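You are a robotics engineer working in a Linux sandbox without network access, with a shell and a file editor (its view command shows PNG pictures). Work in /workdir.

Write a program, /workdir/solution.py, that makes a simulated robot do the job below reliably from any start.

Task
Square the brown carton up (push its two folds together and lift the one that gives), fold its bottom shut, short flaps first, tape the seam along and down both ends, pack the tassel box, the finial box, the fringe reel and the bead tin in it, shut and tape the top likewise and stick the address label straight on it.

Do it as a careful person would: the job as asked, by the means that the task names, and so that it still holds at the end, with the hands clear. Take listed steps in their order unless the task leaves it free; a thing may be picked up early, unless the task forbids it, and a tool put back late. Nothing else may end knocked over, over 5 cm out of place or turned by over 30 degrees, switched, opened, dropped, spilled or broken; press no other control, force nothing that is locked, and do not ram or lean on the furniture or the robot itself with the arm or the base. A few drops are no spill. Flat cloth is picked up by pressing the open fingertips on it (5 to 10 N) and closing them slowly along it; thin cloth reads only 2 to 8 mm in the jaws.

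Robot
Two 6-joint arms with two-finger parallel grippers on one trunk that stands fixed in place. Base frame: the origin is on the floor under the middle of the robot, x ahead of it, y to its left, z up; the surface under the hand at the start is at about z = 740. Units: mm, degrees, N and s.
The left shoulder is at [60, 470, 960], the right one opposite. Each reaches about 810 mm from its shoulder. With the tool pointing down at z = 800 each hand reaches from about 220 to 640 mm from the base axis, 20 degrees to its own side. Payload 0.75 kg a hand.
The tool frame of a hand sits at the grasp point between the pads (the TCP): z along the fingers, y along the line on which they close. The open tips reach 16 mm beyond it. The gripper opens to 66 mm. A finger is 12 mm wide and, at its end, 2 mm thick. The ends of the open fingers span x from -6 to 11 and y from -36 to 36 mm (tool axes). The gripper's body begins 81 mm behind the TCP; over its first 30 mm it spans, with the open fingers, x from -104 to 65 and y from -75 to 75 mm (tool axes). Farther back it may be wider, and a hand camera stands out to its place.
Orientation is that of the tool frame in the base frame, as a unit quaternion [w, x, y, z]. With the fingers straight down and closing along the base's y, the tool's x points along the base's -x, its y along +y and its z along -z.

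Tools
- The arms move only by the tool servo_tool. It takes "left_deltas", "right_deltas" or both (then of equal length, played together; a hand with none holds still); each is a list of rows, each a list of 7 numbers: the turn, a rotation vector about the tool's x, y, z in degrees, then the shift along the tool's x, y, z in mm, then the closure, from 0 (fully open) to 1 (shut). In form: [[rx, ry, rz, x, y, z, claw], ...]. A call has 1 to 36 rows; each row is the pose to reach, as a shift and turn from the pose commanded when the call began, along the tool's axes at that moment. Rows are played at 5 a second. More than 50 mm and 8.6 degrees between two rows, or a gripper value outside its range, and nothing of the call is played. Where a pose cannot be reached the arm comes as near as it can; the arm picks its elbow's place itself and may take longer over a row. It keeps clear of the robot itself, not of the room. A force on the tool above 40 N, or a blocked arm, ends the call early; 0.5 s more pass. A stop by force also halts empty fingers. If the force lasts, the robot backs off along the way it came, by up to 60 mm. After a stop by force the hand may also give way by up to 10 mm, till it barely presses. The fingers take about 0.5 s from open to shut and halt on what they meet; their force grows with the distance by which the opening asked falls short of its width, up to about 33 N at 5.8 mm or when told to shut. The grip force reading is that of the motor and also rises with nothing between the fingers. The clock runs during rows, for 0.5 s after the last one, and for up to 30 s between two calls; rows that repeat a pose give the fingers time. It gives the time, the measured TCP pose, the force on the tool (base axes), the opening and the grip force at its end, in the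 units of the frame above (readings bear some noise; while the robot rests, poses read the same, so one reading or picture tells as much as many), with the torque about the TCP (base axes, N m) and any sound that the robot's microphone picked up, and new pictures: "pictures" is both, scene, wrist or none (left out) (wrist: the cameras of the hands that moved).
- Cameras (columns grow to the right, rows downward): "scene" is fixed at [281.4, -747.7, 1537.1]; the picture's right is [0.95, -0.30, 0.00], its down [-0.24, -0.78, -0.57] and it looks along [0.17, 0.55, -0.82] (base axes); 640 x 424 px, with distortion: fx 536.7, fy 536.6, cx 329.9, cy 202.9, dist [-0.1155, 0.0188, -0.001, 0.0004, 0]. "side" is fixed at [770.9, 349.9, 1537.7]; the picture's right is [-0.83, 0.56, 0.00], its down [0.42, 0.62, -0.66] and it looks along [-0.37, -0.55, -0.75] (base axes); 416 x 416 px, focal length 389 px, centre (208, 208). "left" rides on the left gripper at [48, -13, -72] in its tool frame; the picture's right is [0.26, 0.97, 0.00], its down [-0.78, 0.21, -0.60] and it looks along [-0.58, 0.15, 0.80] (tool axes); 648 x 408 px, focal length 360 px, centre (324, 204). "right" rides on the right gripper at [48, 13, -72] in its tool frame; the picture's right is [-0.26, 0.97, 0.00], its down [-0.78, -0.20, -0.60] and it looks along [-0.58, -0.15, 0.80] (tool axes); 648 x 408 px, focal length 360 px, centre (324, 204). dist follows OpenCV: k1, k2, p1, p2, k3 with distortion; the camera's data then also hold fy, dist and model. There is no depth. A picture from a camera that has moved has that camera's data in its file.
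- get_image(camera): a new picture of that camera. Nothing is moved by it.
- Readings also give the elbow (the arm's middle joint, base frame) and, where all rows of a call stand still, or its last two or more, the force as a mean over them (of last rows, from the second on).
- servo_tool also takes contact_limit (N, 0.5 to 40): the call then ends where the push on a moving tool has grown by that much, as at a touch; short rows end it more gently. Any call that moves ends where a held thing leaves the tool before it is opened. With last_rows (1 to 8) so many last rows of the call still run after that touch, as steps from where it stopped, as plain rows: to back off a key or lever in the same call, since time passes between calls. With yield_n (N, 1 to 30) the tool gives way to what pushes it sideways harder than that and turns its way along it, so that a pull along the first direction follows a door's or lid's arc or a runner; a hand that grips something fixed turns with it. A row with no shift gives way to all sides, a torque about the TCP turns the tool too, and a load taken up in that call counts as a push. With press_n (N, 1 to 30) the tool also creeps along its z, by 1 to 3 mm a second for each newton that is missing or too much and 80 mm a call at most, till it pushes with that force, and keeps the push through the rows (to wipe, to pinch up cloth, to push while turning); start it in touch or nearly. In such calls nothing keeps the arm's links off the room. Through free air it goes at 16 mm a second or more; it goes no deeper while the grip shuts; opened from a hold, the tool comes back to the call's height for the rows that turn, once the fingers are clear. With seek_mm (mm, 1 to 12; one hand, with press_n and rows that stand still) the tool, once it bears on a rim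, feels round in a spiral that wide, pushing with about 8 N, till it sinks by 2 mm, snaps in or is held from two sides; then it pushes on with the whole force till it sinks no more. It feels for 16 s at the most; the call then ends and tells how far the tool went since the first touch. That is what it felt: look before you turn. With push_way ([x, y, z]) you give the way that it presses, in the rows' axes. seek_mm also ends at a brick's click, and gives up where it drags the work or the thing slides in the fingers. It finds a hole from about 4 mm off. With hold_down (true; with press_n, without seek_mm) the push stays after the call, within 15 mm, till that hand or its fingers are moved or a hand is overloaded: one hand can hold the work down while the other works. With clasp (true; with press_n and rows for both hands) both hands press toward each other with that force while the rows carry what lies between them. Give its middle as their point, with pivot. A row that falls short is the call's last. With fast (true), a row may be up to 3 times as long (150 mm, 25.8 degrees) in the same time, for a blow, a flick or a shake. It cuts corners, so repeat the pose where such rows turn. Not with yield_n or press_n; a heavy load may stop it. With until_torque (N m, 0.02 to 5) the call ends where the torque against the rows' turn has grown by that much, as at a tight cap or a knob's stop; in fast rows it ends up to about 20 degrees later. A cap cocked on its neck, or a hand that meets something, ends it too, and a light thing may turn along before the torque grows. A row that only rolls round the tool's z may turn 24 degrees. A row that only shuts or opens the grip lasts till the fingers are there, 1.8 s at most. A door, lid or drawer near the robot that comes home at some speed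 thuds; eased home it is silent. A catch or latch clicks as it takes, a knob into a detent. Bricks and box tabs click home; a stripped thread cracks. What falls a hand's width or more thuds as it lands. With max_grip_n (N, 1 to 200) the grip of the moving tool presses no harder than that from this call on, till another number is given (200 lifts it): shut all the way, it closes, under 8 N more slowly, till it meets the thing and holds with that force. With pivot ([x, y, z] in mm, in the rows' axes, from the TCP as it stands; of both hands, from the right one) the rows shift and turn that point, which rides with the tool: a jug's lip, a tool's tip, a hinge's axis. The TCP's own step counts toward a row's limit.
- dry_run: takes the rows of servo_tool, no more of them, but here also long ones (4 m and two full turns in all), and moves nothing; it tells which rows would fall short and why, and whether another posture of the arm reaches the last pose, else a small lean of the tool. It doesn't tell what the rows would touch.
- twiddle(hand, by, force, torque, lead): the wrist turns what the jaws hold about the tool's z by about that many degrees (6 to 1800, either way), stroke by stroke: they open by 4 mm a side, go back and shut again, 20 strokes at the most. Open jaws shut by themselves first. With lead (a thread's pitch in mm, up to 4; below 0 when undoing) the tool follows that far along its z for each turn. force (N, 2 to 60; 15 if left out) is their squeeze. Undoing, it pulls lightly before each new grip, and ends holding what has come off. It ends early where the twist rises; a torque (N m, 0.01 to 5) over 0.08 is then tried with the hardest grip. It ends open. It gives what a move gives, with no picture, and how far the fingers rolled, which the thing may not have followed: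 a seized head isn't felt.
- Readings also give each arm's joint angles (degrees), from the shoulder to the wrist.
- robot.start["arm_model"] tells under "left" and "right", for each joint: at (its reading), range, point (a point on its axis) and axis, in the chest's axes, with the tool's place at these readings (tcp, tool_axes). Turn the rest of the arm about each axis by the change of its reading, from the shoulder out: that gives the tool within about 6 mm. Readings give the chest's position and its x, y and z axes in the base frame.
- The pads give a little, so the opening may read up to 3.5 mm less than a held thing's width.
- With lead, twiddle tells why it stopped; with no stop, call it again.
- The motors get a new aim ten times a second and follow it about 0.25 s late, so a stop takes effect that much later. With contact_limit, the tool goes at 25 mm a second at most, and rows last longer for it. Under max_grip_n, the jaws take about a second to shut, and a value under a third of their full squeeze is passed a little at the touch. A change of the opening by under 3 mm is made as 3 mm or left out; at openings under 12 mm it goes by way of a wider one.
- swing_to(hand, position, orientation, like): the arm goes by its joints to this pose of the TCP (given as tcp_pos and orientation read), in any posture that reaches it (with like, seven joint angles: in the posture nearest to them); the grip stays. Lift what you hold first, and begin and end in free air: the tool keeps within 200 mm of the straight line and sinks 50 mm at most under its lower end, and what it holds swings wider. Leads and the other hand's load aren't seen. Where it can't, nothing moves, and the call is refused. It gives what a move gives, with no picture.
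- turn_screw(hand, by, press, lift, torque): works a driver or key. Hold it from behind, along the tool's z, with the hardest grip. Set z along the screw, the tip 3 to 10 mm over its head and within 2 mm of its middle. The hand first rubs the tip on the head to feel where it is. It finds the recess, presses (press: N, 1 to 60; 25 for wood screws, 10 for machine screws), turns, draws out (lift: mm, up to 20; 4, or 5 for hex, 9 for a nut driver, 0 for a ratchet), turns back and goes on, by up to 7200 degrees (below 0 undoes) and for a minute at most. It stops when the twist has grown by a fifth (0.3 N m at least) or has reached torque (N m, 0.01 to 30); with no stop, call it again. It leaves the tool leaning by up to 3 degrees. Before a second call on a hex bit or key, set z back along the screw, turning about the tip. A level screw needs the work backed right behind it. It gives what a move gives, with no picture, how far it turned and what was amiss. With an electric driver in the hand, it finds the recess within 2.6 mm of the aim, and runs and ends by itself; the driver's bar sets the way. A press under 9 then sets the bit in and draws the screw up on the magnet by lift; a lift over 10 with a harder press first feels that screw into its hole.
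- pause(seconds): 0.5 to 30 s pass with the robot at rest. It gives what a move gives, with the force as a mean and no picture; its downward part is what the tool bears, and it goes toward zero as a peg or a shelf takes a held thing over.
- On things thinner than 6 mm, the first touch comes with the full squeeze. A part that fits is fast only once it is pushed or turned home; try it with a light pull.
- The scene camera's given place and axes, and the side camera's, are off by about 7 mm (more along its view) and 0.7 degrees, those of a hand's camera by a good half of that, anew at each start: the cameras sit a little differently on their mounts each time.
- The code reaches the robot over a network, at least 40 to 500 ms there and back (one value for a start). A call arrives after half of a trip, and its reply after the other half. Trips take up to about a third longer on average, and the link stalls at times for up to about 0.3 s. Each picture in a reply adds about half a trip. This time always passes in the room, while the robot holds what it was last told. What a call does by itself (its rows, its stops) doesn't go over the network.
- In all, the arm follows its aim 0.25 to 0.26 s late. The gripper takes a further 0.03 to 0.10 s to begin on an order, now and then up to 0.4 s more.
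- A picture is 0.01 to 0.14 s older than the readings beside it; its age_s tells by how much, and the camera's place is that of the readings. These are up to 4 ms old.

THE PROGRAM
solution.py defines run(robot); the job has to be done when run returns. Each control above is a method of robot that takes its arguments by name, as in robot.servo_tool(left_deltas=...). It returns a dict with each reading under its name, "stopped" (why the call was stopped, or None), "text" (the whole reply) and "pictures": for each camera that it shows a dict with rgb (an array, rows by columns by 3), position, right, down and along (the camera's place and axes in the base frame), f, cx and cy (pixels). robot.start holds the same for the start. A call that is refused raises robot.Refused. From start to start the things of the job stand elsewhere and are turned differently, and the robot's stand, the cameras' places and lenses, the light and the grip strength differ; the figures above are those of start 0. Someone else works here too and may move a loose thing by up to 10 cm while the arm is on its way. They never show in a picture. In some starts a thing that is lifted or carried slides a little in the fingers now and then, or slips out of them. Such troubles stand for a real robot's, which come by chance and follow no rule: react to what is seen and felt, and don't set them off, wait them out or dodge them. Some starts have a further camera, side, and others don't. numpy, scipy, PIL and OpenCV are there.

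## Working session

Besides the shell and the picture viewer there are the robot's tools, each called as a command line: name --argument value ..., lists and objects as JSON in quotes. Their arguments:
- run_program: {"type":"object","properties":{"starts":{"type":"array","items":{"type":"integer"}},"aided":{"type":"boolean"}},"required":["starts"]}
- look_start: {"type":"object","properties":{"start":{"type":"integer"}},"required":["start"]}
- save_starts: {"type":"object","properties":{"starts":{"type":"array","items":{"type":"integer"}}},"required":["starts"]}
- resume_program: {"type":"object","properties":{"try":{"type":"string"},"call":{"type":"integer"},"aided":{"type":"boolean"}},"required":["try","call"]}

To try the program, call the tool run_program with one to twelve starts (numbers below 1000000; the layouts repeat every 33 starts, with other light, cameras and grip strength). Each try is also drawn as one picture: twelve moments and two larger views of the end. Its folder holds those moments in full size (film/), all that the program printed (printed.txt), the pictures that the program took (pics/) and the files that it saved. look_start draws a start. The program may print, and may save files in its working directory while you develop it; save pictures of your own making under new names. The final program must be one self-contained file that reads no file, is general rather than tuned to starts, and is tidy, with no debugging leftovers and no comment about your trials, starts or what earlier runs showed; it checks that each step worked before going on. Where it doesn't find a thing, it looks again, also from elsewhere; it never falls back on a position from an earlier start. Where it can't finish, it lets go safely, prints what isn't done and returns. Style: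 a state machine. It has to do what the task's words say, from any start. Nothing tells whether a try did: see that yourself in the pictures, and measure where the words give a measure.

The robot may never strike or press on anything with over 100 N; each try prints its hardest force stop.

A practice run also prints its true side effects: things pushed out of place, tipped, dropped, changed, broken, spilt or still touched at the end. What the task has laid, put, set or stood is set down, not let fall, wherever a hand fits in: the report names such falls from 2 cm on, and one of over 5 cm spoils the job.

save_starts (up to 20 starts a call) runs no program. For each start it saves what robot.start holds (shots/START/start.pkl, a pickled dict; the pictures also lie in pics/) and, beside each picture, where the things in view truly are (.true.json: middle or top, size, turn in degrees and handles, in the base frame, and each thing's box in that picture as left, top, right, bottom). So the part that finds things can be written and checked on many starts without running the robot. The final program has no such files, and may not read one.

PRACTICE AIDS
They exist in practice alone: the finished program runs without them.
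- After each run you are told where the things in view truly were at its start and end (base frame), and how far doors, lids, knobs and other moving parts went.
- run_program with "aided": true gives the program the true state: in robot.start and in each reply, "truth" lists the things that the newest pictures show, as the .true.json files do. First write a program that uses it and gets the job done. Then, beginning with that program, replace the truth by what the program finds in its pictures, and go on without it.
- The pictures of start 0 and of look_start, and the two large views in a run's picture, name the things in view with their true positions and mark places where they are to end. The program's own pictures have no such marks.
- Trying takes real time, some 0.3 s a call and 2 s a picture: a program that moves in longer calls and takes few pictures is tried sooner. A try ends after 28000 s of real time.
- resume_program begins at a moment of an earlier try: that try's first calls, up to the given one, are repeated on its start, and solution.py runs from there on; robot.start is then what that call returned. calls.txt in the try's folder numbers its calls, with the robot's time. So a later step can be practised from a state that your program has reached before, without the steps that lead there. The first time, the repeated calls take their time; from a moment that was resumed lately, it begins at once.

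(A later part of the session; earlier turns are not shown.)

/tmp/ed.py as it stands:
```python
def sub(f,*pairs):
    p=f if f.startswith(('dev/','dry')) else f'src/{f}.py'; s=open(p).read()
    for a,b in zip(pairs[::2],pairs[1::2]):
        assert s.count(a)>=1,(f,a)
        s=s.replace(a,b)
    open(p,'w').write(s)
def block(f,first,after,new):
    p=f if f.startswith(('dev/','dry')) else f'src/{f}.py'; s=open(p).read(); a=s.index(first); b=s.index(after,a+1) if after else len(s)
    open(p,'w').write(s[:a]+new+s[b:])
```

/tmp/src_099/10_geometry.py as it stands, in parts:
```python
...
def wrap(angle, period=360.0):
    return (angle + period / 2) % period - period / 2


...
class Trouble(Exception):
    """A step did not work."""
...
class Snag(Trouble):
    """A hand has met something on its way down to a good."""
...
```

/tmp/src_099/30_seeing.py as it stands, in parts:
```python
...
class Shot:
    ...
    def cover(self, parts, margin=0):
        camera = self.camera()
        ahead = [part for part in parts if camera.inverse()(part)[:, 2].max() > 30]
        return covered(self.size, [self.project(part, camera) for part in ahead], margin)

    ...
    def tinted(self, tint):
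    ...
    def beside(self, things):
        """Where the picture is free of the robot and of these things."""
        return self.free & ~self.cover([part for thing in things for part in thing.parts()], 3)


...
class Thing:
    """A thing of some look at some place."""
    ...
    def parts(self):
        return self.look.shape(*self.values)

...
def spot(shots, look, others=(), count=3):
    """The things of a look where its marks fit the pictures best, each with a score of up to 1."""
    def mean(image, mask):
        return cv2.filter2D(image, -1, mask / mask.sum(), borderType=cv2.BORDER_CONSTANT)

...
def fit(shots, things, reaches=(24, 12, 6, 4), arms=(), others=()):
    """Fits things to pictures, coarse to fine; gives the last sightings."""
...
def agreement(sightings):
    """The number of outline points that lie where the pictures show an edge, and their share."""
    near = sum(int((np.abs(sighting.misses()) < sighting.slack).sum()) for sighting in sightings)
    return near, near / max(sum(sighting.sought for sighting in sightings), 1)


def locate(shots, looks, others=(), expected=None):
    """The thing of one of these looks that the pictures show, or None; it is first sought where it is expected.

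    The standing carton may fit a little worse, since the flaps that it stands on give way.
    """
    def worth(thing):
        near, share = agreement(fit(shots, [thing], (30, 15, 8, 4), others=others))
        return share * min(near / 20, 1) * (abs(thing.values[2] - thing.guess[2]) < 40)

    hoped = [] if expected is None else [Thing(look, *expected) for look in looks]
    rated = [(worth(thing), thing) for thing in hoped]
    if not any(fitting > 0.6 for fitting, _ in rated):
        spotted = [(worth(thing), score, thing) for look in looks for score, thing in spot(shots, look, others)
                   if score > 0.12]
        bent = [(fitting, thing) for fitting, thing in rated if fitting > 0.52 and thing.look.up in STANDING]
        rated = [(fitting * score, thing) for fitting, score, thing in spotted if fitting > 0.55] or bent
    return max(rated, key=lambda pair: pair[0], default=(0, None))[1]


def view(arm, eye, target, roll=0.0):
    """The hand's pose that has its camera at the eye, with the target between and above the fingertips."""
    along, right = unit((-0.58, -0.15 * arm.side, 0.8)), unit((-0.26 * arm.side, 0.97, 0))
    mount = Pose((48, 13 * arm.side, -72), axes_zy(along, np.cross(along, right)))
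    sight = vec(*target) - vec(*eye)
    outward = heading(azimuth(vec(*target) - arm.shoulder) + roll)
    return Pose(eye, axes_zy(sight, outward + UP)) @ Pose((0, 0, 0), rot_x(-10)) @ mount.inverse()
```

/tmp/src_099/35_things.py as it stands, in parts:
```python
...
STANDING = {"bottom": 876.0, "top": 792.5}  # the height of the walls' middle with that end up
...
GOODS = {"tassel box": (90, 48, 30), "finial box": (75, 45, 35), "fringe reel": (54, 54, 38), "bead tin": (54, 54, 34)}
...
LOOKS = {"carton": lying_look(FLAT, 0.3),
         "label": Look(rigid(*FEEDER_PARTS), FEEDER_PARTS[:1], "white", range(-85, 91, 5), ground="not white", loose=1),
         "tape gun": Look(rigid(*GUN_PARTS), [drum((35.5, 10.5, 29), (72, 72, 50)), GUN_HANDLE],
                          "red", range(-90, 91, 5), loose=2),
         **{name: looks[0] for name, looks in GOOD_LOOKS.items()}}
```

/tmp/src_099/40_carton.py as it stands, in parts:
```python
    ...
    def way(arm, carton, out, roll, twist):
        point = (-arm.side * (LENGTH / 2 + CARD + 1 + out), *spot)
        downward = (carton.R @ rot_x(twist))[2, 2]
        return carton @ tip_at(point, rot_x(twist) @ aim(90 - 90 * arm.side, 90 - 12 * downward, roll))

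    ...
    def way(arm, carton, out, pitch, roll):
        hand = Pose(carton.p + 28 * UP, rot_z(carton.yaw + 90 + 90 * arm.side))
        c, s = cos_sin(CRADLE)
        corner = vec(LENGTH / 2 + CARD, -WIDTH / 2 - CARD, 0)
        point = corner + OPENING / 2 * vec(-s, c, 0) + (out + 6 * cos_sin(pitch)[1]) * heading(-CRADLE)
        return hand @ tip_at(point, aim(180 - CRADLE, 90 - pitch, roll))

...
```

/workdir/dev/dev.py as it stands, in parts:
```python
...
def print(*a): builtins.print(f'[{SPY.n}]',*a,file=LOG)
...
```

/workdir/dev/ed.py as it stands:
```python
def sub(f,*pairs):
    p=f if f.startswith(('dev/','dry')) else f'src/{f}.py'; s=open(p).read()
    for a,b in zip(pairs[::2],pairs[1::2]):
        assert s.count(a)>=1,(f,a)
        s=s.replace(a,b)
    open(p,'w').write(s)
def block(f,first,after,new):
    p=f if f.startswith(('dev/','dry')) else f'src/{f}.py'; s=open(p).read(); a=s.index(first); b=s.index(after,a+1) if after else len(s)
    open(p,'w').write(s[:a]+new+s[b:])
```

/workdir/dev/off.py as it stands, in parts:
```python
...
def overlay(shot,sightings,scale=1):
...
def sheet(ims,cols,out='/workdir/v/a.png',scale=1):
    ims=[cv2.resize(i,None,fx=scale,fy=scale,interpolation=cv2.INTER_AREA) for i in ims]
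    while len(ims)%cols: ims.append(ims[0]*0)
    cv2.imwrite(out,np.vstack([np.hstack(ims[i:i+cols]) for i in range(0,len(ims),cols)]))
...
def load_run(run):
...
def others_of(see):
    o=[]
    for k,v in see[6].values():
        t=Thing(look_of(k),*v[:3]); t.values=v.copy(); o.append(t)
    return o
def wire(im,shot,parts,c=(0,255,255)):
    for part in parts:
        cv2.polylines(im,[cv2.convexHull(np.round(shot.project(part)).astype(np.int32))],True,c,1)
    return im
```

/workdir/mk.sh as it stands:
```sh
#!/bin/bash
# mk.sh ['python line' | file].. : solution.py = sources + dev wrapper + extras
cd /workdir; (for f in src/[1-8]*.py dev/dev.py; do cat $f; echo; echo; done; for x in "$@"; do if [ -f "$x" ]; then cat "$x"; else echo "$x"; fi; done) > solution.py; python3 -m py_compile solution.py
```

View /workdir/v/m.png

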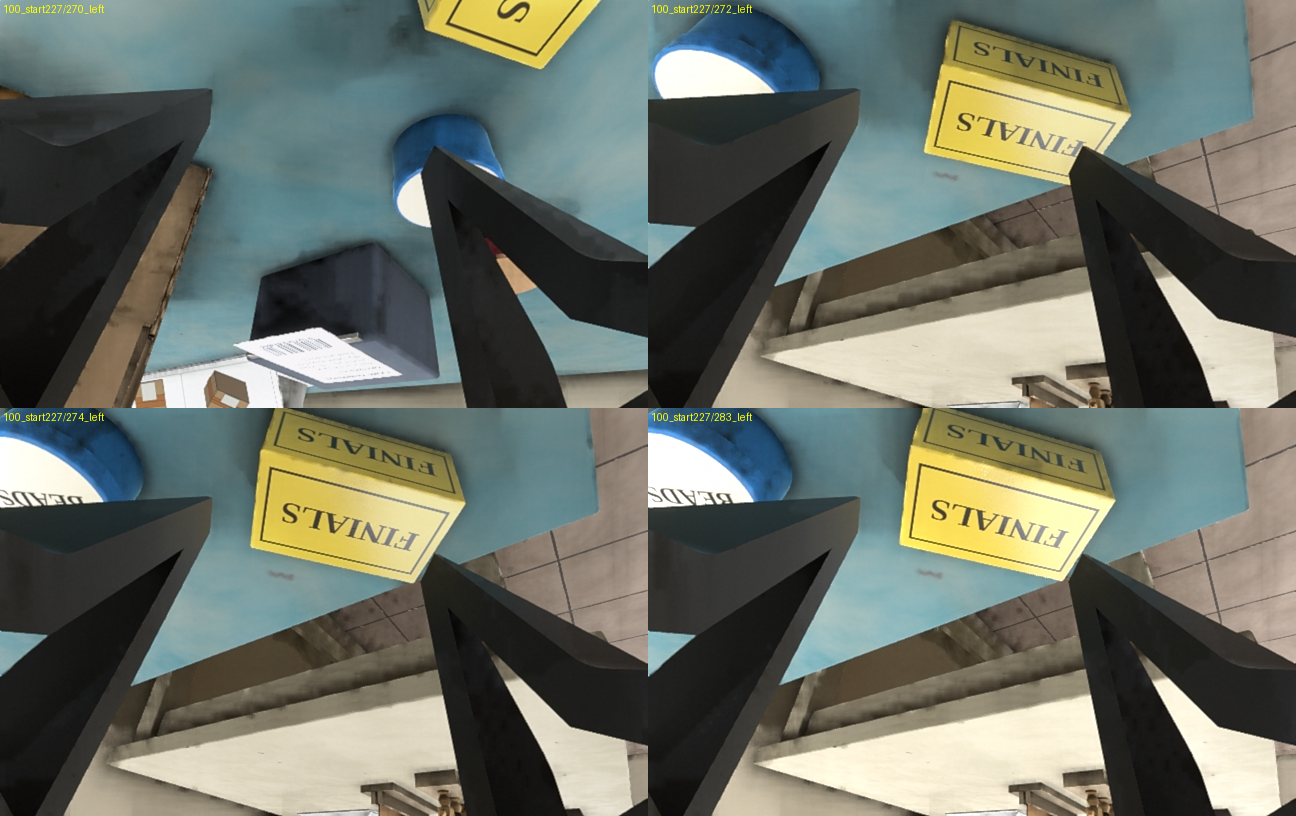

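```bash
cd /workdir && cat dev/off.py; cat src/60_goods.py; ls dev
```

```text
# offline: loads the sources
import glob,pickle,json,sys,time
_src=''.join(open(f).read()+'\n' for f in sorted(glob.glob('/workdir/src/[1-8]*.py')))
open('/tmp/off_src.py','w').write(_src); exec(compile(_src,'/tmp/off_src.py','exec'))
np.set_printoptions(precision=1,suppress=True,linewidth=220)
def overlay(shot,sightings,scale=1):
    im=np.ascontiguousarray((shot.rgb[:,:,::-1]*255).astype(np.uint8)); im[~shot.free]//=2
    im=cv2.resize(im,None,fx=scale,fy=scale,interpolation=cv2.INTER_CUBIC)
    for s in sightings:
        if s.shot is not shot or not len(s.found): continue
        P=shot.project(s.points(np.vstack(s.thing.parts())))
        for p,q,m in zip(P,s.found,s.misses()):
            a,b=[tuple(np.round(((x+.5)*scale-.5)*4).astype(int).tolist()) for x in(p,q)]
            cv2.line(im,a,b,(0,0,255),1,shift=2); cv2.circle(im,a,4,(0,255,0) if abs(m)<2 else (0,0,255),-1,shift=2)
    return im
def sheet(ims,cols,out='/workdir/v/a.png',scale=1):
    ims=[cv2.resize(i,None,fx=scale,fy=scale,interpolation=cv2.INTER_AREA) for i in ims]
    while len(ims)%cols: ims.append(ims[0]*0)
    cv2.imwrite(out,np.vstack([np.hstack(ims[i:i+cols]) for i in range(0,len(ims),cols)]))
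NOBALLS=(np.zeros((0,3)),np.zeros(0))
def survey(s,run=54):
    out,T=pickle.load(open(f'/workdir/runs/{run:03d}_start{s}/survey.pkl','rb')); arms={h:Arm(h) for h in HANDS}; shots=[]
    for h,q,p,oq,_ in out:
        a=arms[h]; a.read=q; o=arms[HANDS[h=='left']]; shots.append(Shot(a,p,o.balls(oq)))
    return arms,shots,T
STARTS=(18,1,4,6,7,9,20,21)
def calibrated(s):
    arms,shots,T=survey(s); E,V=pickle.load(open('/tmp/cal54.pkl','rb'))[s]
    for h in HANDS: arms[h].errors=E[h].copy()
    return arms,shots,T,V
TN={'label':'address label','carton':'brown carton','tape gun':'red tape gun',**{g:g for g in GOODS}}
def report(th,T):
    o=[]
    for n,t in th.items():
        if TN[n] not in T: continue
        u=T[TN[n]]; dy=wrap(t.values[2]-u['yaw']-{'carton':180,'label':90}.get(n,0),180 if 'box' in n else 360) if t.spread[2]>1 else 0
        o.append(f'{n[:4]} {t.values[0]-u["centre"][0]:.0f} {t.values[1]-u["centre"][1]:.0f} {dy:.1f}')
    return ' | '.join(o)
from PIL import Image
def look_of(k): return LOOKS[k[1]] if k[0]=='LOOKS' else GOOD_LOOKS[k[1]][k[2]] if k[0]=='GL' else globals()[k[0]](*k[1:])
def records(run):
    out=[]
    with open(f'/workdir/runs/{run}/moves.pkl','rb') as f:
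        while True:
            try: out.append(pickle.load(f))
            except EOFError: return out
def load_run(run):
    "shots by call number, and the 'see' records"
    R=records(run); shots={}
    J={tuple(json.load(open(f))['position']):f for f in sorted(glob.glob(f'/workdir/runs/{run}/pics/*.json')) if f.endswith(('left.json','right.json')) and 'true' not in f}
    K=np.array(list(J)); F=list(J.values())
    class Lazy(dict):
        def __missing__(s,n):
            _,_,h,q,e,p,balls,T=next(r for r in R if r[0]=='shot' and r[1]==n)
            a=Arm(h); a.read=q; a.errors=e.copy(); f=F[np.argmin(np.abs(K-p['position']).sum(1))]
            sh=Shot(a,dict(p,rgb=np.array(Image.open(f[:-4]+'png').convert('RGB'))),balls); sh.truth=T; s.greys.setdefault(h,[]).extend(a.greys); a.greys=s.greys[h]; sh.file=f[:-4]+'png'; s[n]=sh; return sh
    L=Lazy(); L.greys={}; [L[r[1]] for r in [r for r in R if r[0]=='shot'][:14]]
    return L,[r for r in R if r[0]=='see']
def others_of(see):
    o=[]
    for k,v in see[6].values():
        t=Thing(look_of(k),*v[:3]); t.values=v.copy(); o.append(t)
    return o
def wire(im,shot,parts,c=(0,255,255)):
    for part in parts:
        cv2.polylines(im,[cv2.convexHull(np.round(shot.project(part)).astype(np.int32))],True,c,1)
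    return im
# ---------------------------------------------------------------- the goods

GENTLE_GRIP, FULL_GRIP = 12, 200
HOLD_DEPTH = 25.0  # how far the fingertips reach down a good's sides
HOLD_LEAN = 15.0
CRAMPED = -4.0  # the ease under which a good cannot be taken where it lies
FLOOR = TABLE + 2 * CARD
STOWAGE = {"tassel box": (38, 19, None),  # mm across the carton, the tilt it goes in with, and what it stands on
           "finial box": (-37, -18, None),
           "fringe reel": (45, 23, "tassel box"),
           "bead tin": (-38, -18, "finial box")}


class Hold:
    """A good in one hand's fingers, which lean along it."""

    def __init__(self, scene, name, arm, lean):
        self.robot, self.name, self.look, self.arm, self.lean = scene.robot, name, scene[name].look, arm, lean
        self.level = min(self.look.size[2] - HOLD_DEPTH, self.look.size[2] / 2 - 6)  # of the fingertips over its foot
        self.tries = 0  # at setting it down

    def way(self, place, above=0.0, gap=None, more_lean=0.0):
        return Way(place @ tip_at((0, 0, self.level + above), aim(0, self.lean + more_lean)), gap=gap)

    def thing_at(self, place):
        return Thing(self.look, *place.p[:2], place.yaw)

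    def turns(self, place):
        """The good's place, turned in each way in which the hand can take it."""
        length, width, _ = self.look.size
        return [place @ Pose((0, 0, 0), rot_z(angle)) for angle in range(0, 360, 15 if length == width else 180)]

    def ease(self, place):
        """Over 0 if the joints have room and the hand is clear of the neighbours on its way down."""
        arm = self.arm
        track = max(arm.postures([self.way(place, above).pose for above in (0, 20, 65)]), key=lambda track: track[0][4])
        free = min(self.robot.clearance(arm, q, leave_out=(self.name, "table")) for q in track[:2])
        return min(arm.track_room(track) - 5, np.abs(track[:, 4]).min() - 5, free, 15)

    def best_turn(self, place):
        outward = azimuth(place.p - self.arm.shoulder)
        return max(self.turns(place), key=lambda turned: self.ease(turned) - abs(wrap(turned.yaw - outward)) / 30)

    def best_ease(self, place):
        return self.ease(self.best_turn(place))

    def hover(self, place):
        place = self.best_turn(place)
        self.robot.travel(**{self.arm.name: [self.way(place, 65, OPENING), self.way(place)]})

    def slide(self, start, end):
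        """Presses the fingertips on the good and draws it over the table."""
        def way(place, axes, above=0.0, push=0.0):
            return Way(tip_at(place((0, 0, self.look.size[2] + above)), axes), push=-push * UP)

        def ease(axes):
            track = arm.best_track([way(place, axes).pose for place in (start, end)])
            free = min(robot.clearance(arm, q, leave_out=(self.name, "table")) for q in track)
            return min(arm.track_room(track) - 5, np.abs(track[:, 4]).min() - 5, free, 10) - 10 * axes[2, 2]

        robot, arm = self.robot, self.arm
        robot.set_gap(arm, 14)
        axes = max((aim(towards, lean, 180 * (lean > HOLD_LEAN))  # so the rubber edge of the tips is the lower one
                    for towards in range(0, 360, 20) for lean in (12, 25, 35)), key=ease)
        robot.travel(**{arm.name: [way(start, axes, 90), way(start, axes), way(end, axes)]})
        robot.go(arm, way(start, axes, 3), way(start, axes, 0, 7), way(end, axes, 0, 7), way(end, axes, 6), speed=50)
        robot.go(arm, way(end, axes, 90), Way(gap=OPENING), speed=100)

    def pick(self, place):
        """Takes the good from under the hand and lifts it a little; its width tells whether it is tipped."""
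        robot, arm = self.robot, self.arm
        place = min(self.turns(place), key=lambda turned: self.way(turned).pose.apart(arm.aimed)[1])
        for heights in ((40, 12), (0,)):
            robot.move(*({arm.name: self.way(place, above)} for above in heights), {"rows": 1}, speed=70)
            if arm.lag[2] > 7:
                robot.go(arm, self.way(place, 65), speed=100)
                raise Snag(f"a finger has met something on its way down to the {self.name}")
        robot.move({arm.name: Way(gap=0)}, {"rows": 5}, max_grip_n=GENTLE_GRIP)
        looks = [look for look in (self.look, *GOOD_LOOKS[self.name]) if -11 < arm.gap - look.size[1] < 4]
        if not looks:
            let_go(robot, arm, OPENING)
            raise Trouble(f"the {self.name} is not between the fingers")
        self.look, arm.held, (length, width, height) = looks[0], arm.gap, looks[0].size
        arm.carried = np.array([(x, 0, TIP + self.level - height / 2, width * 0.6) for x in (-length / 4, length / 4)])
        robot.go(arm, self.way(place, 60), speed=100)

    def put(self, place):
        """Sets the good down, unless something is felt in the way."""
        robot, arm, place = self.robot, self.arm, self.best_turn(place)
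        robot.travel(**{arm.name: [self.way(place, 55), self.way(place)]})
        robot.move({arm.name: self.way(place, 16)}, {"rows": 1}, speed=60)
        free = arm.lag[2] < 9
        if free:
            robot.go(arm, self.way(place, -2), speed=30)
            let_go(robot, arm, OPENING)
        robot.go(arm, self.way(place, 65), speed=100)
        if not free:
            raise Trouble(f"something lies where the {self.name} is to go")

    @property
    def fit_to_stow(self):
        return self.arm is self.robot.left and self.lean == HOLD_LEAN


def hold_for(scene, name, place):
    """The hold that a good is stowed in, or else one that reaches it."""
    holds = [Hold(scene, name, arm, lean) for arm in scene.robot.arms.values() for lean in (HOLD_LEAN, 25, 35)]
    return max(holds, key=lambda hold: min(hold.best_ease(place), 0))


def let_go(robot, arm, gap):
    arm.empty()
    arm.gap_goal = arm.gap
    robot.move({arm.name: Way(gap=gap)}, {"rows": 3}, max_grip_n=FULL_GRIP)


def stow(hold, stance, heights):
    """Sets the good that is held into the carton, given the heights of those that are in it.

    A box on either side and a round good on each box leave the short flaps room to be bent down inside.
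    The hand is nearly as wide as the carton, so it keeps to the middle and tilts the good to its side.
    A good that has slid in the fingers touches down early, so each try allows for more of that.
    """
    def way(above):
        return hold.way(place.shifted(above * UP), more_lean=above * 0.07)

    robot, arm, (across, tilt, under) = hold.robot, hold.arm, STOWAGE[hold.name]
    floor, inward = Pose((*stance[:2], FLOOR), rot_z(stance[3] + 180)), (0, 8, -6)[(hold.tries - 1) % 3]
    level = heights.get(under, 0) + hold.look.size[1] / 2 * cos_sin(abs(tilt))[1]
    place = floor @ Pose((0, across - np.sign(across) * inward, level), rot_x(tilt))
    column = [way(above) for above in np.linspace(215 - level, 12, 5)]
    try:
        robot.travel(left=column)
        robot.go(arm, *column[1:], speed=90)
        short = arm.lag[2]
        if short < 8:
            robot.go(arm, way(-2), speed=30)
        if short < 4 + 4 * hold.tries:
            let_go(robot, arm, arm.gap + 14)
    except Slip:
        if (np.abs(floor.inverse()(arm.pose.p)[:2]) > (80, 55)).any():
            raise
        let_go(robot, arm, 40)
        column = [way for way in column if way.pose.p[2] > arm.pose.p[2] - 5]
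    robot.go(arm, *column[::-1], speed=120)
    if arm.held:
        raise Trouble(f"something keeps the {hold.name} from going down into the carton")
a1.py
a2.py
c1.py
cal.json
ck.py
col.py
dev.py
ed.py
fin.py
l1.py
layouts.pkl
mklay.py
off.py
old
ref54.pkl
resume.txt
seetest.py
snd.py
t1.py
t10.py
t11.py
t12.py
t13.py
t14.py
t15.py
t16.py
t17.py
t18.py
t2.py
t20.py
t3.py
t30.py
t4.py
t5.py
t6.py
t7.py
t8.py
t9.py
tables.pkl
wrap.py
x1.py
x2.py
x3.py
```

```bash
cd /workdir && cat dev/seetest.py | head -40; cat > dev/t31.py <<'E'
exec(open('/workdir/dev/off.py').read())
L,S=load_run('100_start227'); ims=[]
for see in S:
    if see[2]!='finial box' or not 220<see[1]<240: continue
    shots=[L[n] for n in see[3]]; oth=others_of(see); look=LOOKS['finial box']
    print('call',see[1],'expected',see[5])
    C=[('hoped',Thing(look,*see[5][:3]))]+[(f'spot{sc:.2f}',t) for sc,t in spot(shots,look,oth)]+[('true',Thing(look,320,265,-48))]
    im=None
    for tag,t in C:
        g=t.values.copy(); s=fit(shots,[t],(30,15,8,4),others=oth); near,share=agreement(s)
        cov=shots[0].cover(t.parts())&shots[0].beside(oth)
        print('  ',tag,g,'->',t.values,near,round(share,2),'table inside',round(float(shots[0].tinted('table')[cov].mean()),2) if cov.any() else None,'own',round(float(shots[0].tinted('pale')[cov].mean()),2) if cov.any() else None)
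        if tag in('hoped','true'): ims.append(wire(overlay(shots[0],s),shots[0],t.parts()))
sheet(ims,4,scale=0.7)
E
python3 dev/t31.py
```

```text
# seetest.py RUNPREFIX [name] [from] [to]: replays the recorded looks
exec(open('/workdir/dev/off.py').read())
_d=open('/workdir/dev/dev.py').read(); exec(_d[_d.index('def true_carton'):_d.index('_snap=snap')])
name=sys.argv[2] if len(sys.argv)>2 else 'carton'; a,b=(map(int,sys.argv[3:5]) if len(sys.argv)>4 else (0,999))
for d in sorted(glob.glob(f'/workdir/runs/{sys.argv[1]}*')):
    run=d.split('/')[-1]; S,sees=load_run(run)
    for see in sees:
        if see[2]!=name or not a<=see[1]<=b: continue
        shots=[S[n] for n in see[3]]; T={}
        for sh in shots: T.update(sh.truth)
        c=true_carton(T) if name=='carton' else None
        if c and c[0]!='lying' and c[4]<80 and '-r' not in sys.argv: continue
        o=[]
        for k in see[4]:
            th=Thing(look_of(k),*see[5][:3]); n,sh=agreement(fit(shots,[th],(30,15,8,4),others=others_of(see))); u,dd=off_truth(name,th,T)
            o.append(f'{k[1:]} {n} {sh:.2f} {dd} {th.values[3:].round()}')
        print(run[4:],see[1],c and (c[0],round(c[4])),' | '.join(o).replace('. ',' ').replace('  ',' '))
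call 226 expected [328.2 182.9 -45.5]
   hoped [328.2 182.9 -45.5] -> [328.2 182.9 -45.5] 0 0.0 table inside 1.0 own 0.0
   spot0.21 [355.  222.5 130. ] -> [342.6 236.2 133.3] 10 0.2 table inside 0.56 own 0.39
   spot0.20 [322.5 237.5  50. ] -> [320.  240.2  42.2] 29 0.72 table inside 0.12 own 0.87
   spot0.15 [350. 260.  30.] -> [342.6 260.7  42.2] 17 0.5 table inside 0.45 own 0.54
   true [320. 265. -48.] -> [321.1 261.4 -47.8] 36 1.0 table inside 0.0 own 0.98
call 228 expected [320.  240.2  42.2]
   hoped [320.  240.2  42.2] -> [318.5 253.5  41.9] 31 0.62 table inside 0.26 own 0.73
   spot0.79 [315. 270. 130.] -> [320.  274.9 132.2] 64 1.0 table inside 0.0 own 0.97
   spot0.20 [347.5 255.  160. ] -> [342.6 250.1 132.3] 24 0.44 table inside 0.43 own 0.56
   spot0.10 [292.5 297.5 130. ] -> [296.4 301.  132. ] 17 0.37 table inside 0.29 own 0.64
   true [320. 265. -48.] -> [320.  274.9 -47.8] 64 1.0 table inside 0.0 own 0.97
call 230 expected [318.5 253.5  41.9]
   hoped [318.5 253.5  41.9] -> [318.9 253.5  42.2] 29 0.6 table inside 0.12 own 0.87
   spot0.83 [315. 270. 130.] -> [320.2 274.9 132.2] 65 1.0 table inside 0.0 own 0.97
   spot0.14 [347.5 255.   40. ] -> [347.  252.8  39.6] 0 0.0 table inside 0.44 own 0.55
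   spot0.11 [292.5 297.5 130. ] -> [296.4 301.  132.4] 20 0.35 table inside 0.31 own 0.62
   true [320. 265. -48.] -> [320.2 274.9 -47.8] 65 1.0 table inside 0.0 own 0.97
call 238 expected [318.9 253.5  42.2]
   hoped [318.9 253.5  42.2] -> [318.4 253.3  42. ] 30 0.65 table inside 0.1 own 0.88
   spot0.83 [315. 270. 130.] -> [319.8 274.7 132.1] 65 1.0 table inside 0.01 own 0.95
   spot0.14 [350. 260.  10.] -> [341.4 273.4  41.4] 14 0.29 table inside 0.21 own 0.78
   spot0.11 [292.5 297.5 130. ] -> [296.2 300.7 132.3] 20 0.36 table inside 0.31 own 0.61
   true [320. 265. -48.] -> [319.8 274.7 -47.9] 65 1.0 table inside 0.01 own 0.95
```

View /workdir/v/a.png

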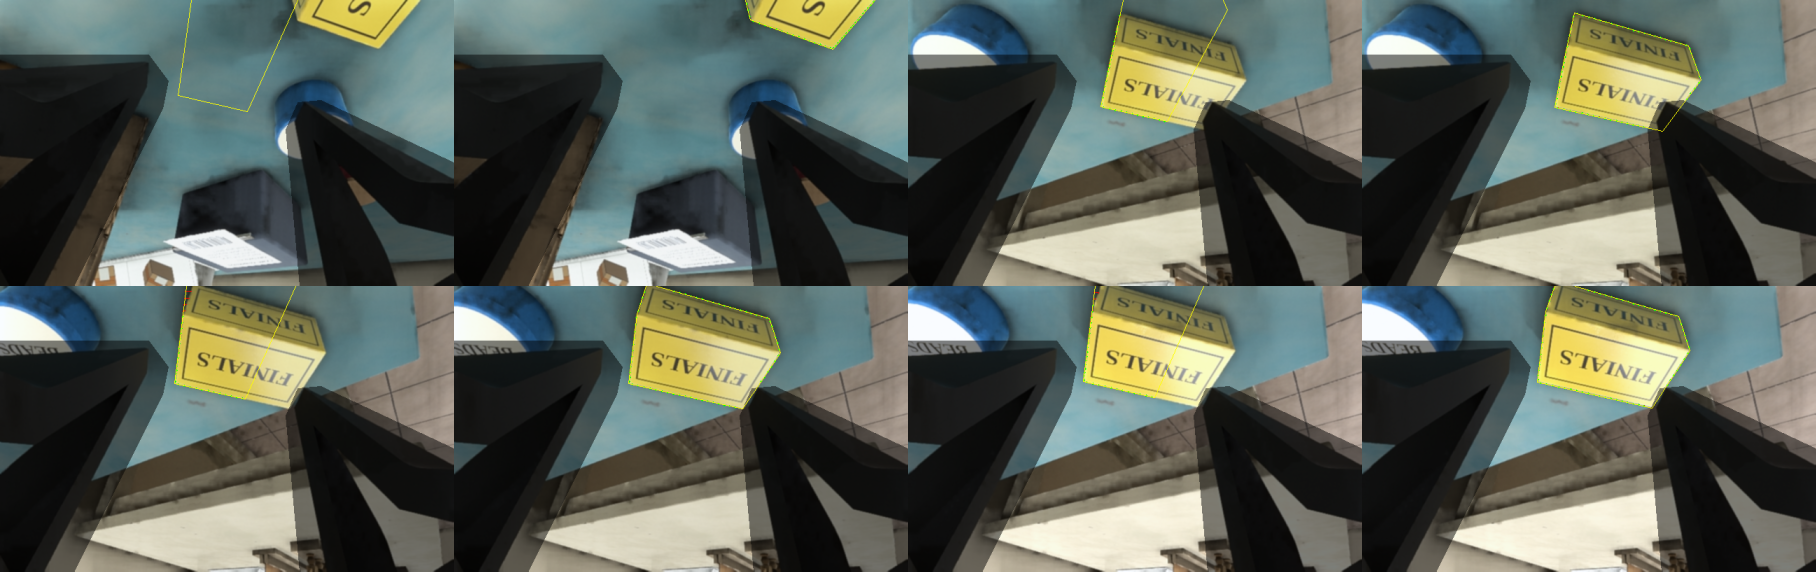

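```bash
cd /workdir && cp src/30_seeing.py /tmp/30_old.py && python3 - <<'E'
exec(open('dev/ed.py').read())
sub('30_seeing','''    The standing carton may fit a little worse, since the flaps that it stands on give way.
''','''    The standing carton may fit a little worse, since the flaps that it stands on give way. A good has to fit well, or
    else better than anywhere else, since one corner of a box fits it at a quarter turn as well.
''','''    if not any(fitting > 0.6 for fitting, _ in rated):
''','''    best = max((fitting for fitting, _ in rated), default=0)
    if best <= (0.85 if looks[0].size else 0.6):
''','''        bent = [(fitting, thing) for fitting, thing in rated if fitting > 0.52 and thing.look.up in STANDING]
        rated = [(fitting * score, thing) for fitting, score, thing in spotted if fitting > 0.55] or bent
''','''        fair = [(fitting, thing) for fitting, thing in rated if fitting > (0.52 if thing.look.up in STANDING else 0.6)]
        rated = [(fitting * score, thing) for fitting, score, thing in spotted if fitting > max(best, 0.55)] or fair
''')
E
cat > dev/t32.py <<'E'
# replays the looks at goods: those whose expected fit is mediocre, old against new locate
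exec(open('/workdir/dev/off.py').read())
_o=open('/tmp/30_old.py').read(); exec(_o[_o.index('def locate'):_o.index('def view')].replace('def locate','def old_locate'))
W=[]
for d in sorted(sum((glob.glob(f'/workdir/runs/{p}') for p in sys.argv[1:]),[])):
    run=d.split('/')[-1]; L,S=load_run(run)
    for see in S:
        if see[2] not in GOODS or see[5] is None: continue
        shots=[L[n] for n in see[3]]; oth=others_of(see); look=LOOKS[see[2]]
        t=Thing(look,*see[5][:3]); near,share=agreement(fit(shots,[t],(30,15,8,4),others=oth)); w=share*min(near/20,1)*(abs(t.values[2]-t.guess[2])<40); W.append(w)
        if 0.5<w<=0.85:
            a,b=old_locate(shots,[look],oth,see[5][:3]),locate(shots,[look],oth,see[5][:3])
            same=a is not None and b is not None and np.hypot(*(a.values-b.values)[:2])<3 and abs(wrap((a.values-b.values)[2],180))<3
            print(run,see[1],see[2],f'{w:.2f}',near,'same' if same else f'{a and a.values} -> {b and b.values}',flush=True)
print(len(W),np.histogram(W,[0,.3,.5,.6,.7,.8,.85,.9,.95,1.01])[0])
E
(timeout 550 python3 dev/t32.py '100_*' '098_*' '096_*' > /tmp/t32a.txt 2>&1 & timeout 550 python3 dev/t32.py '095_*' '094_*' '093_*' > /tmp/t32b.txt 2>&1; wait); cat /tmp/t32a.txt /tmp/t32b.txt | cut -c1-150
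```

```text
096_start199 72 tassel box 0.71 16 same
096_start199 82 tassel box 0.71 16 same
096_start200 71 fringe reel 0.84 31 same
096_start200 81 fringe reel 0.81 30 same
096_start204 61 fringe reel 0.85 44 same
096_start205 87 fringe reel 0.51 21 same
096_start205 270 fringe reel 0.62 18 same
096_start206 77 fringe reel 0.85 22 same
098_start209 232 fringe reel 0.81 35 same
098_start214 73 fringe reel 0.81 26 same
098_start215 47 finial box 0.80 20 same
098_start215 57 fringe reel 0.84 26 same
098_start216 70 fringe reel 0.79 30 same
098_start218 188 tassel box 0.53 33 same
100_start226 50 fringe reel 0.81 21 [361.2 328.2 -30. ] -> [361.2 328.3  -0. ]
100_start227 228 finial box 0.62 31 [318.5 253.5  41.9] -> [320.  274.9 132.2]
100_start227 230 finial box 0.60 29 [318.9 253.5  42.2] -> [320.2 274.9 132.2]
100_start227 238 finial box 0.67 30 [318.4 253.3  42. ] -> [319.8 274.7 132.1]
100_start227 246 finial box 0.61 28 [318.6 253.3  42.1] -> [320.  274.7 132.2]
100_start227 254 finial box 0.67 30 [318.4 253.2  42.1] -> [319.8 274.5 132.2]
100_start227 262 finial box 0.63 29 [318.5 253.2  42.1] -> [320.  274.6 132.2]
613 [ 29   1   2   7   3   9  22  84 456]
093_start165 69 tassel box 0.85 22 same
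094_start179 325 finial box 0.81 44 same
094_start180 83 fringe reel 0.81 21 same
094_start182 49 fringe reel 0.84 26 same
094_start183 50 fringe reel 0.82 32 same
094_start183 60 fringe reel 0.85 33 same
094_start183 286 fringe reel 0.77 20 same
094_start184 50 fringe reel 0.85 44 same
095_start186 50 fringe reel 0.81 25 same
095_start188 48 tassel box 0.85 22 same
095_start193 50 fringe reel 0.81 21 same
606 [ 19   0   0   0   1  10  28  84 464]
```

```bash
cd /workdir && grep -n "class .*Trouble\|class .*Exception\|raise Slip\|raise Trouble(.*stop\|raise .*stopped" -A2 src/10_geometry.py src/20_arms.py | cut -c1-170; grep -n "def move" -A62 src/20_arms.py
```

```text
src/10_geometry.py:145:class Trouble(Exception):
src/10_geometry.py-146-    """A step did not work."""
src/10_geometry.py-147-
--
src/10_geometry.py:149:class NoSwing(Trouble):
src/10_geometry.py-150-    """The robot finds no way for a swing."""
src/10_geometry.py-151-
--
src/10_geometry.py:153:class Snag(Trouble):
src/10_geometry.py-154-    """A hand has met something on its way down to a good."""
src/10_geometry.py-155-
--
src/10_geometry.py:157:class Slip(Trouble):
src/10_geometry.py-158-    """What a hand held has left its fingers."""
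src/10_geometry.py-159-
--
src/10_geometry.py:161:class GiveUp(Exception):
src/10_geometry.py-162-    """A step has not worked after several tries."""
--
src/20_arms.py:240:            raise Trouble(reply["stopped"])
src/20_arms.py-241-
src/20_arms.py-242-    def halted(self):
--
src/20_arms.py:327:                    raise Slip(f"the {arm.name} hand has lost what it held")
src/20_arms.py-328-            if reply["stopped"]:
src/20_arms.py:329:                raise Trouble(reply["stopped"])
src/20_arms.py-330-
src/20_arms.py-331-    def clearance(self, arm, q, other_q=None, leave_out=()):
301:    def move(self, *legs, speed=200.0, spin=37.0, **options):
302-        """Plays legs of the form {hand: Way}; a Way holds a pose or joint angles."""
303-        arms, rows = self.plan(legs, speed, spin)
304-        steps = self.commands(arms, rows)
305-        for first in range(0, len(steps), 36):
306-            deltas = {}
307-            for arm in arms:
308-                origin = arm.sent.inverse()
309-                deltas[arm.name + "_deltas"] = lines = []
310-                for arm.sent, gap in (step[arm.name] for step in steps[first:first + 36]):
311-                    delta = origin @ arm.sent
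312-                    lines.append([*rotvec_of(delta.R).tolist(), *delta.p.tolist(),
313-                                  float(np.clip(1 - gap / OPENING, 0, 1))])
314-            try:
315-                reply = self.note(self.link.servo_tool(**deltas, **options))
316-            except self.link.Refused as why:
317-                self.halted()
318-                raise Trouble(f"a move is refused: {why}")
319-            if reply["stopped"]:
320-                self.halted()
321-                for arm in arms:
322-                    arm.gap_goal = OPENING * (1 - deltas[arm.name + "_deltas"][-1][-1])
323-            for arm in arms:
324-                arm.astray |= f"{arm.name} hand out of reach" in reply["text"]
325-                if arm.gap < arm.held - 13:
326-                    arm.empty()
327-                    raise Slip(f"the {arm.name} hand has lost what it held")
328-            if reply["stopped"]:
329-                raise Trouble(reply["stopped"])
330-
331-    def clearance(self, arm, q, other_q=None, leave_out=()):
332-        """The least gap from an arm to the things in the room and to the other arm, if its joints are given."""
333-        middles, radii = arm.balls(q)
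334-        gaps = [solid.distance(middles) for name, solid in self.things.items() if name not in leave_out]
335-        if other_q is not None:
336-            theirs, their_radii = self.other(arm).balls(other_q)
337-            gaps.append((np.linalg.norm(middles[:, None] - theirs, axis=2) - their_radii).min(1))
338-        return (np.min(gaps, axis=0) - radii).min()
339-
340-    def shortfall(self, routes):
341-        """By how much routes that are played together come too near to anything, except about their ends."""
342-        tracks = {name: np.vstack([np.linspace(a, b, 8 + 24 * (i == 2))
343-                                   for i, (a, b) in enumerate(zip(route, route[1:]))])
344-                  for name, route in routes.items()}
345-        worst = 0.0
346-        for name, track in tracks.items():
347-            arm, other = self.arms[name], HANDS[name == "left"]
348-            others = tracks.get(other, [self.arms[other].goal] * len(track))
349-            gaps = vec(*(self.clearance(arm, q, other_q) for q, other_q in zip(track, others)))
350-            places = np.array([arm.forward(q).p for q in track])
351-            needed = [np.interp(np.linalg.norm(places - places[end], axis=1), (130, 230),
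352-                                (min(gaps[end] - 5, MARGIN), MARGIN)) for end in (0, -1)]
353-            worst = max(worst, (np.minimum(*needed) - gaps).max())
354-        return worst
355-
356-    def route(self, arm, end):
357-        """Joint angles on a way up, across and down that is no higher than need be."""
358-        routes = []
359-        for level in (TABLE, 830, *range(900, 1400, 80)):
360-            rise, fall = (level - arm.true_pose(q)((0, 0, TIP))[2] for q in (arm.goal, end))
361-            route = [arm.goal, arm.hover(arm.goal, rise / 2), arm.hover(arm.goal, rise),
362-                     arm.hover(end, fall), arm.hover(end, fall / 2), end]
363-            routes.append((self.shortfall({arm.name: route}), route))
```

```bash
cd /workdir && python3 - <<'E'
exec(open('dev/ed.py').read())
sub('10_geometry','"""A hand has met something on its way down to a good."""','"""A hand has met something in its way."""')
sub('20_arms','''            if reply["stopped"]:
                raise Trouble(reply["stopped"])

    def clearance''','''            if reply["stopped"]:
                raise Snag(reply["stopped"])

    def clearance''')
E
echo "100_start227 221" > dev/resume.txt; ./mk.sh "CFG['peek']=False" "CFG['stop']=('fold_short','top')"
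```

```text
(no output)
```

resume_program --try "100_start227" --call 221

```text
start 227: the program ran to its end; ended at 715 s after 57 calls; force stops 0; side effects: none; picture: runs/101_start227/film.png
truly, at the start (base frame, mm): brown carton middle [480.0, -251.0, 742.0], turned -94.0 degrees; tassel box middle [322.0, -15.0, 755.0], turned -108.0 degrees; brown carton inside top [435.0, -248.0, 828.0], turned -94.0 degrees; finial box middle [421.0, 93.0, 757.0], turned -32.0 degrees; fringe reel middle [488.0, -47.0, 759.0], turned -94.0 degrees; bead tin middle [423.0, 197.0, 757.0], turned -37.0 degrees; address label middle [516.0, 69.0, 815.0], turned -86.0 degrees; brown carton left bottom flap middle [392.0, -210.0, 749.0], turned to 0.0 degrees (shut 90.0, open 0.0); brown carton front bottom flap middle [386.0, -245.0, 742.0], turned to 0.0 degrees (shut 90.0, open 0.0); label feeder middle [542.0, 70.0, 777.0], turned -86.0 degrees; brown carton left wall middle [482.0, -216.0, 749.0], turned to 2.0 degrees (shut 90.0, open 0.0); brown carton back bottom flap middle [375.0, -414.0, 752.0], turned to 0.0 degrees (shut 90.0, open 0.0); brown carton back wall middle [469.0, -420.0, 752.0], turned to 178.0 degrees (shut 90.0, open 0.0); brown carton right bottom flap middle [377.0, -450.0, 745.0], turned to -0.0 degrees (shut 90.0, open 0.0); brown carton left top flap middle [572.0, -222.0, 749.0], turned to 0.0 degrees (shut 90.0, open 0.0); brown carton front top flap middle [574.0, -257.0, 742.0], turned to 0.0 degrees (shut 90.0, open 0.0)
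truly, at the end (base frame, mm): brown carton middle [440.0, -28.0, 792.0], turned -58.0 degrees; tassel box middle [395.0, -55.0, 762.0], turned -58.0 degrees; brown carton inside top [367.0, -75.0, 748.0], turned -58.0 degrees; finial box middle [332.0, -95.0, 763.0], turned -56.0 degrees; fringe reel middle [404.0, -49.0, 796.0], turned -161.0 degrees; bead tin middle [333.0, -91.0, 798.0], turned -63.0 degrees; address label middle [516.0, 69.0, 815.0], turned -86.0 degrees; brown carton back top flap middle [291.0, -116.0, 886.0], turned to 0.3 degrees (shut 90.0, open 0.0); brown carton front top flap middle [440.0, -28.0, 886.0], turned to 0.7 degrees (shut 90.0, open 0.0); brown carton left top flap middle [300.0, 31.0, 882.0], turned to -0.0 degrees (shut 90.0, open 0.0); brown carton right top flap middle [431.0, -175.0, 882.0], turned to -0.0 degrees (shut 90.0, open 0.0); brown carton back wall middle [291.0, -116.0, 792.0], turned to 88.0 degrees (shut 90.0, open 0.0); brown carton left wall middle [300.0, 31.0, 792.0], turned to 92.0 degrees (shut 90.0, open 0.0); brown carton right wall middle [431.0, -175.0, 792.0], turned to 92.0 degrees (shut 90.0, open 0.0); brown carton back bottom flap middle [327.0, -93.0, 742.0], turned to 90.2 degrees (shut 90.0, open 0.0); brown carton left bottom flap middle [322.0, -7.0, 746.0], turned to 89.9 degrees (shut 90.0, open 0.0)
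truly, parts that move: brown carton left bottom flap turns from 90 (shut) to 0 (open) degrees: 0 at the start, 0 to 167.5 on the way, 89.9 at the end; brown carton front bottom flap turns from 90 (shut) to 0 (open) degrees: 0 at the start, 0 to 90.3 on the way, 90.2 at the end; brown carton left wall turns from 90 (shut) to 0 (open) degrees: 2 at the start, 2 to 135 on the way, 92 at the end; brown carton back bottom flap turns from 90 (shut) to 0 (open) degrees: 0 at the start, 0 to 90.3 on the way, 90.2 at the end; brown carton back wall turns from 90 (shut) to 0 (open) degrees: 178 at the start, 45 to 178 on the way, 88 at the end; brown carton right bottom flap turns from 90 (shut) to 0 (open) degrees: -0 at the start, -0 to 158.9 on the way, 89.9 at the end; brown carton left top flap turns from 90 (shut) to 0 (open) degrees: 0 at the start, 0 to 0 on the way, -0 at the end; brown carton front top flap turns from 90 (shut) to 0 (open) degrees: 0 at the start, 0 to 5 on the way, 0.7 at the end
```

```bash
cd /workdir && : > dev/resume.txt; ./mk.sh "CFG['peek']=False" && tail -2 solution.py; rm -rf /tmp/src_101; cp -r src /tmp/src_101; awk 'length>120' src/*.py
```

```text
CFG['peek']=False
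```

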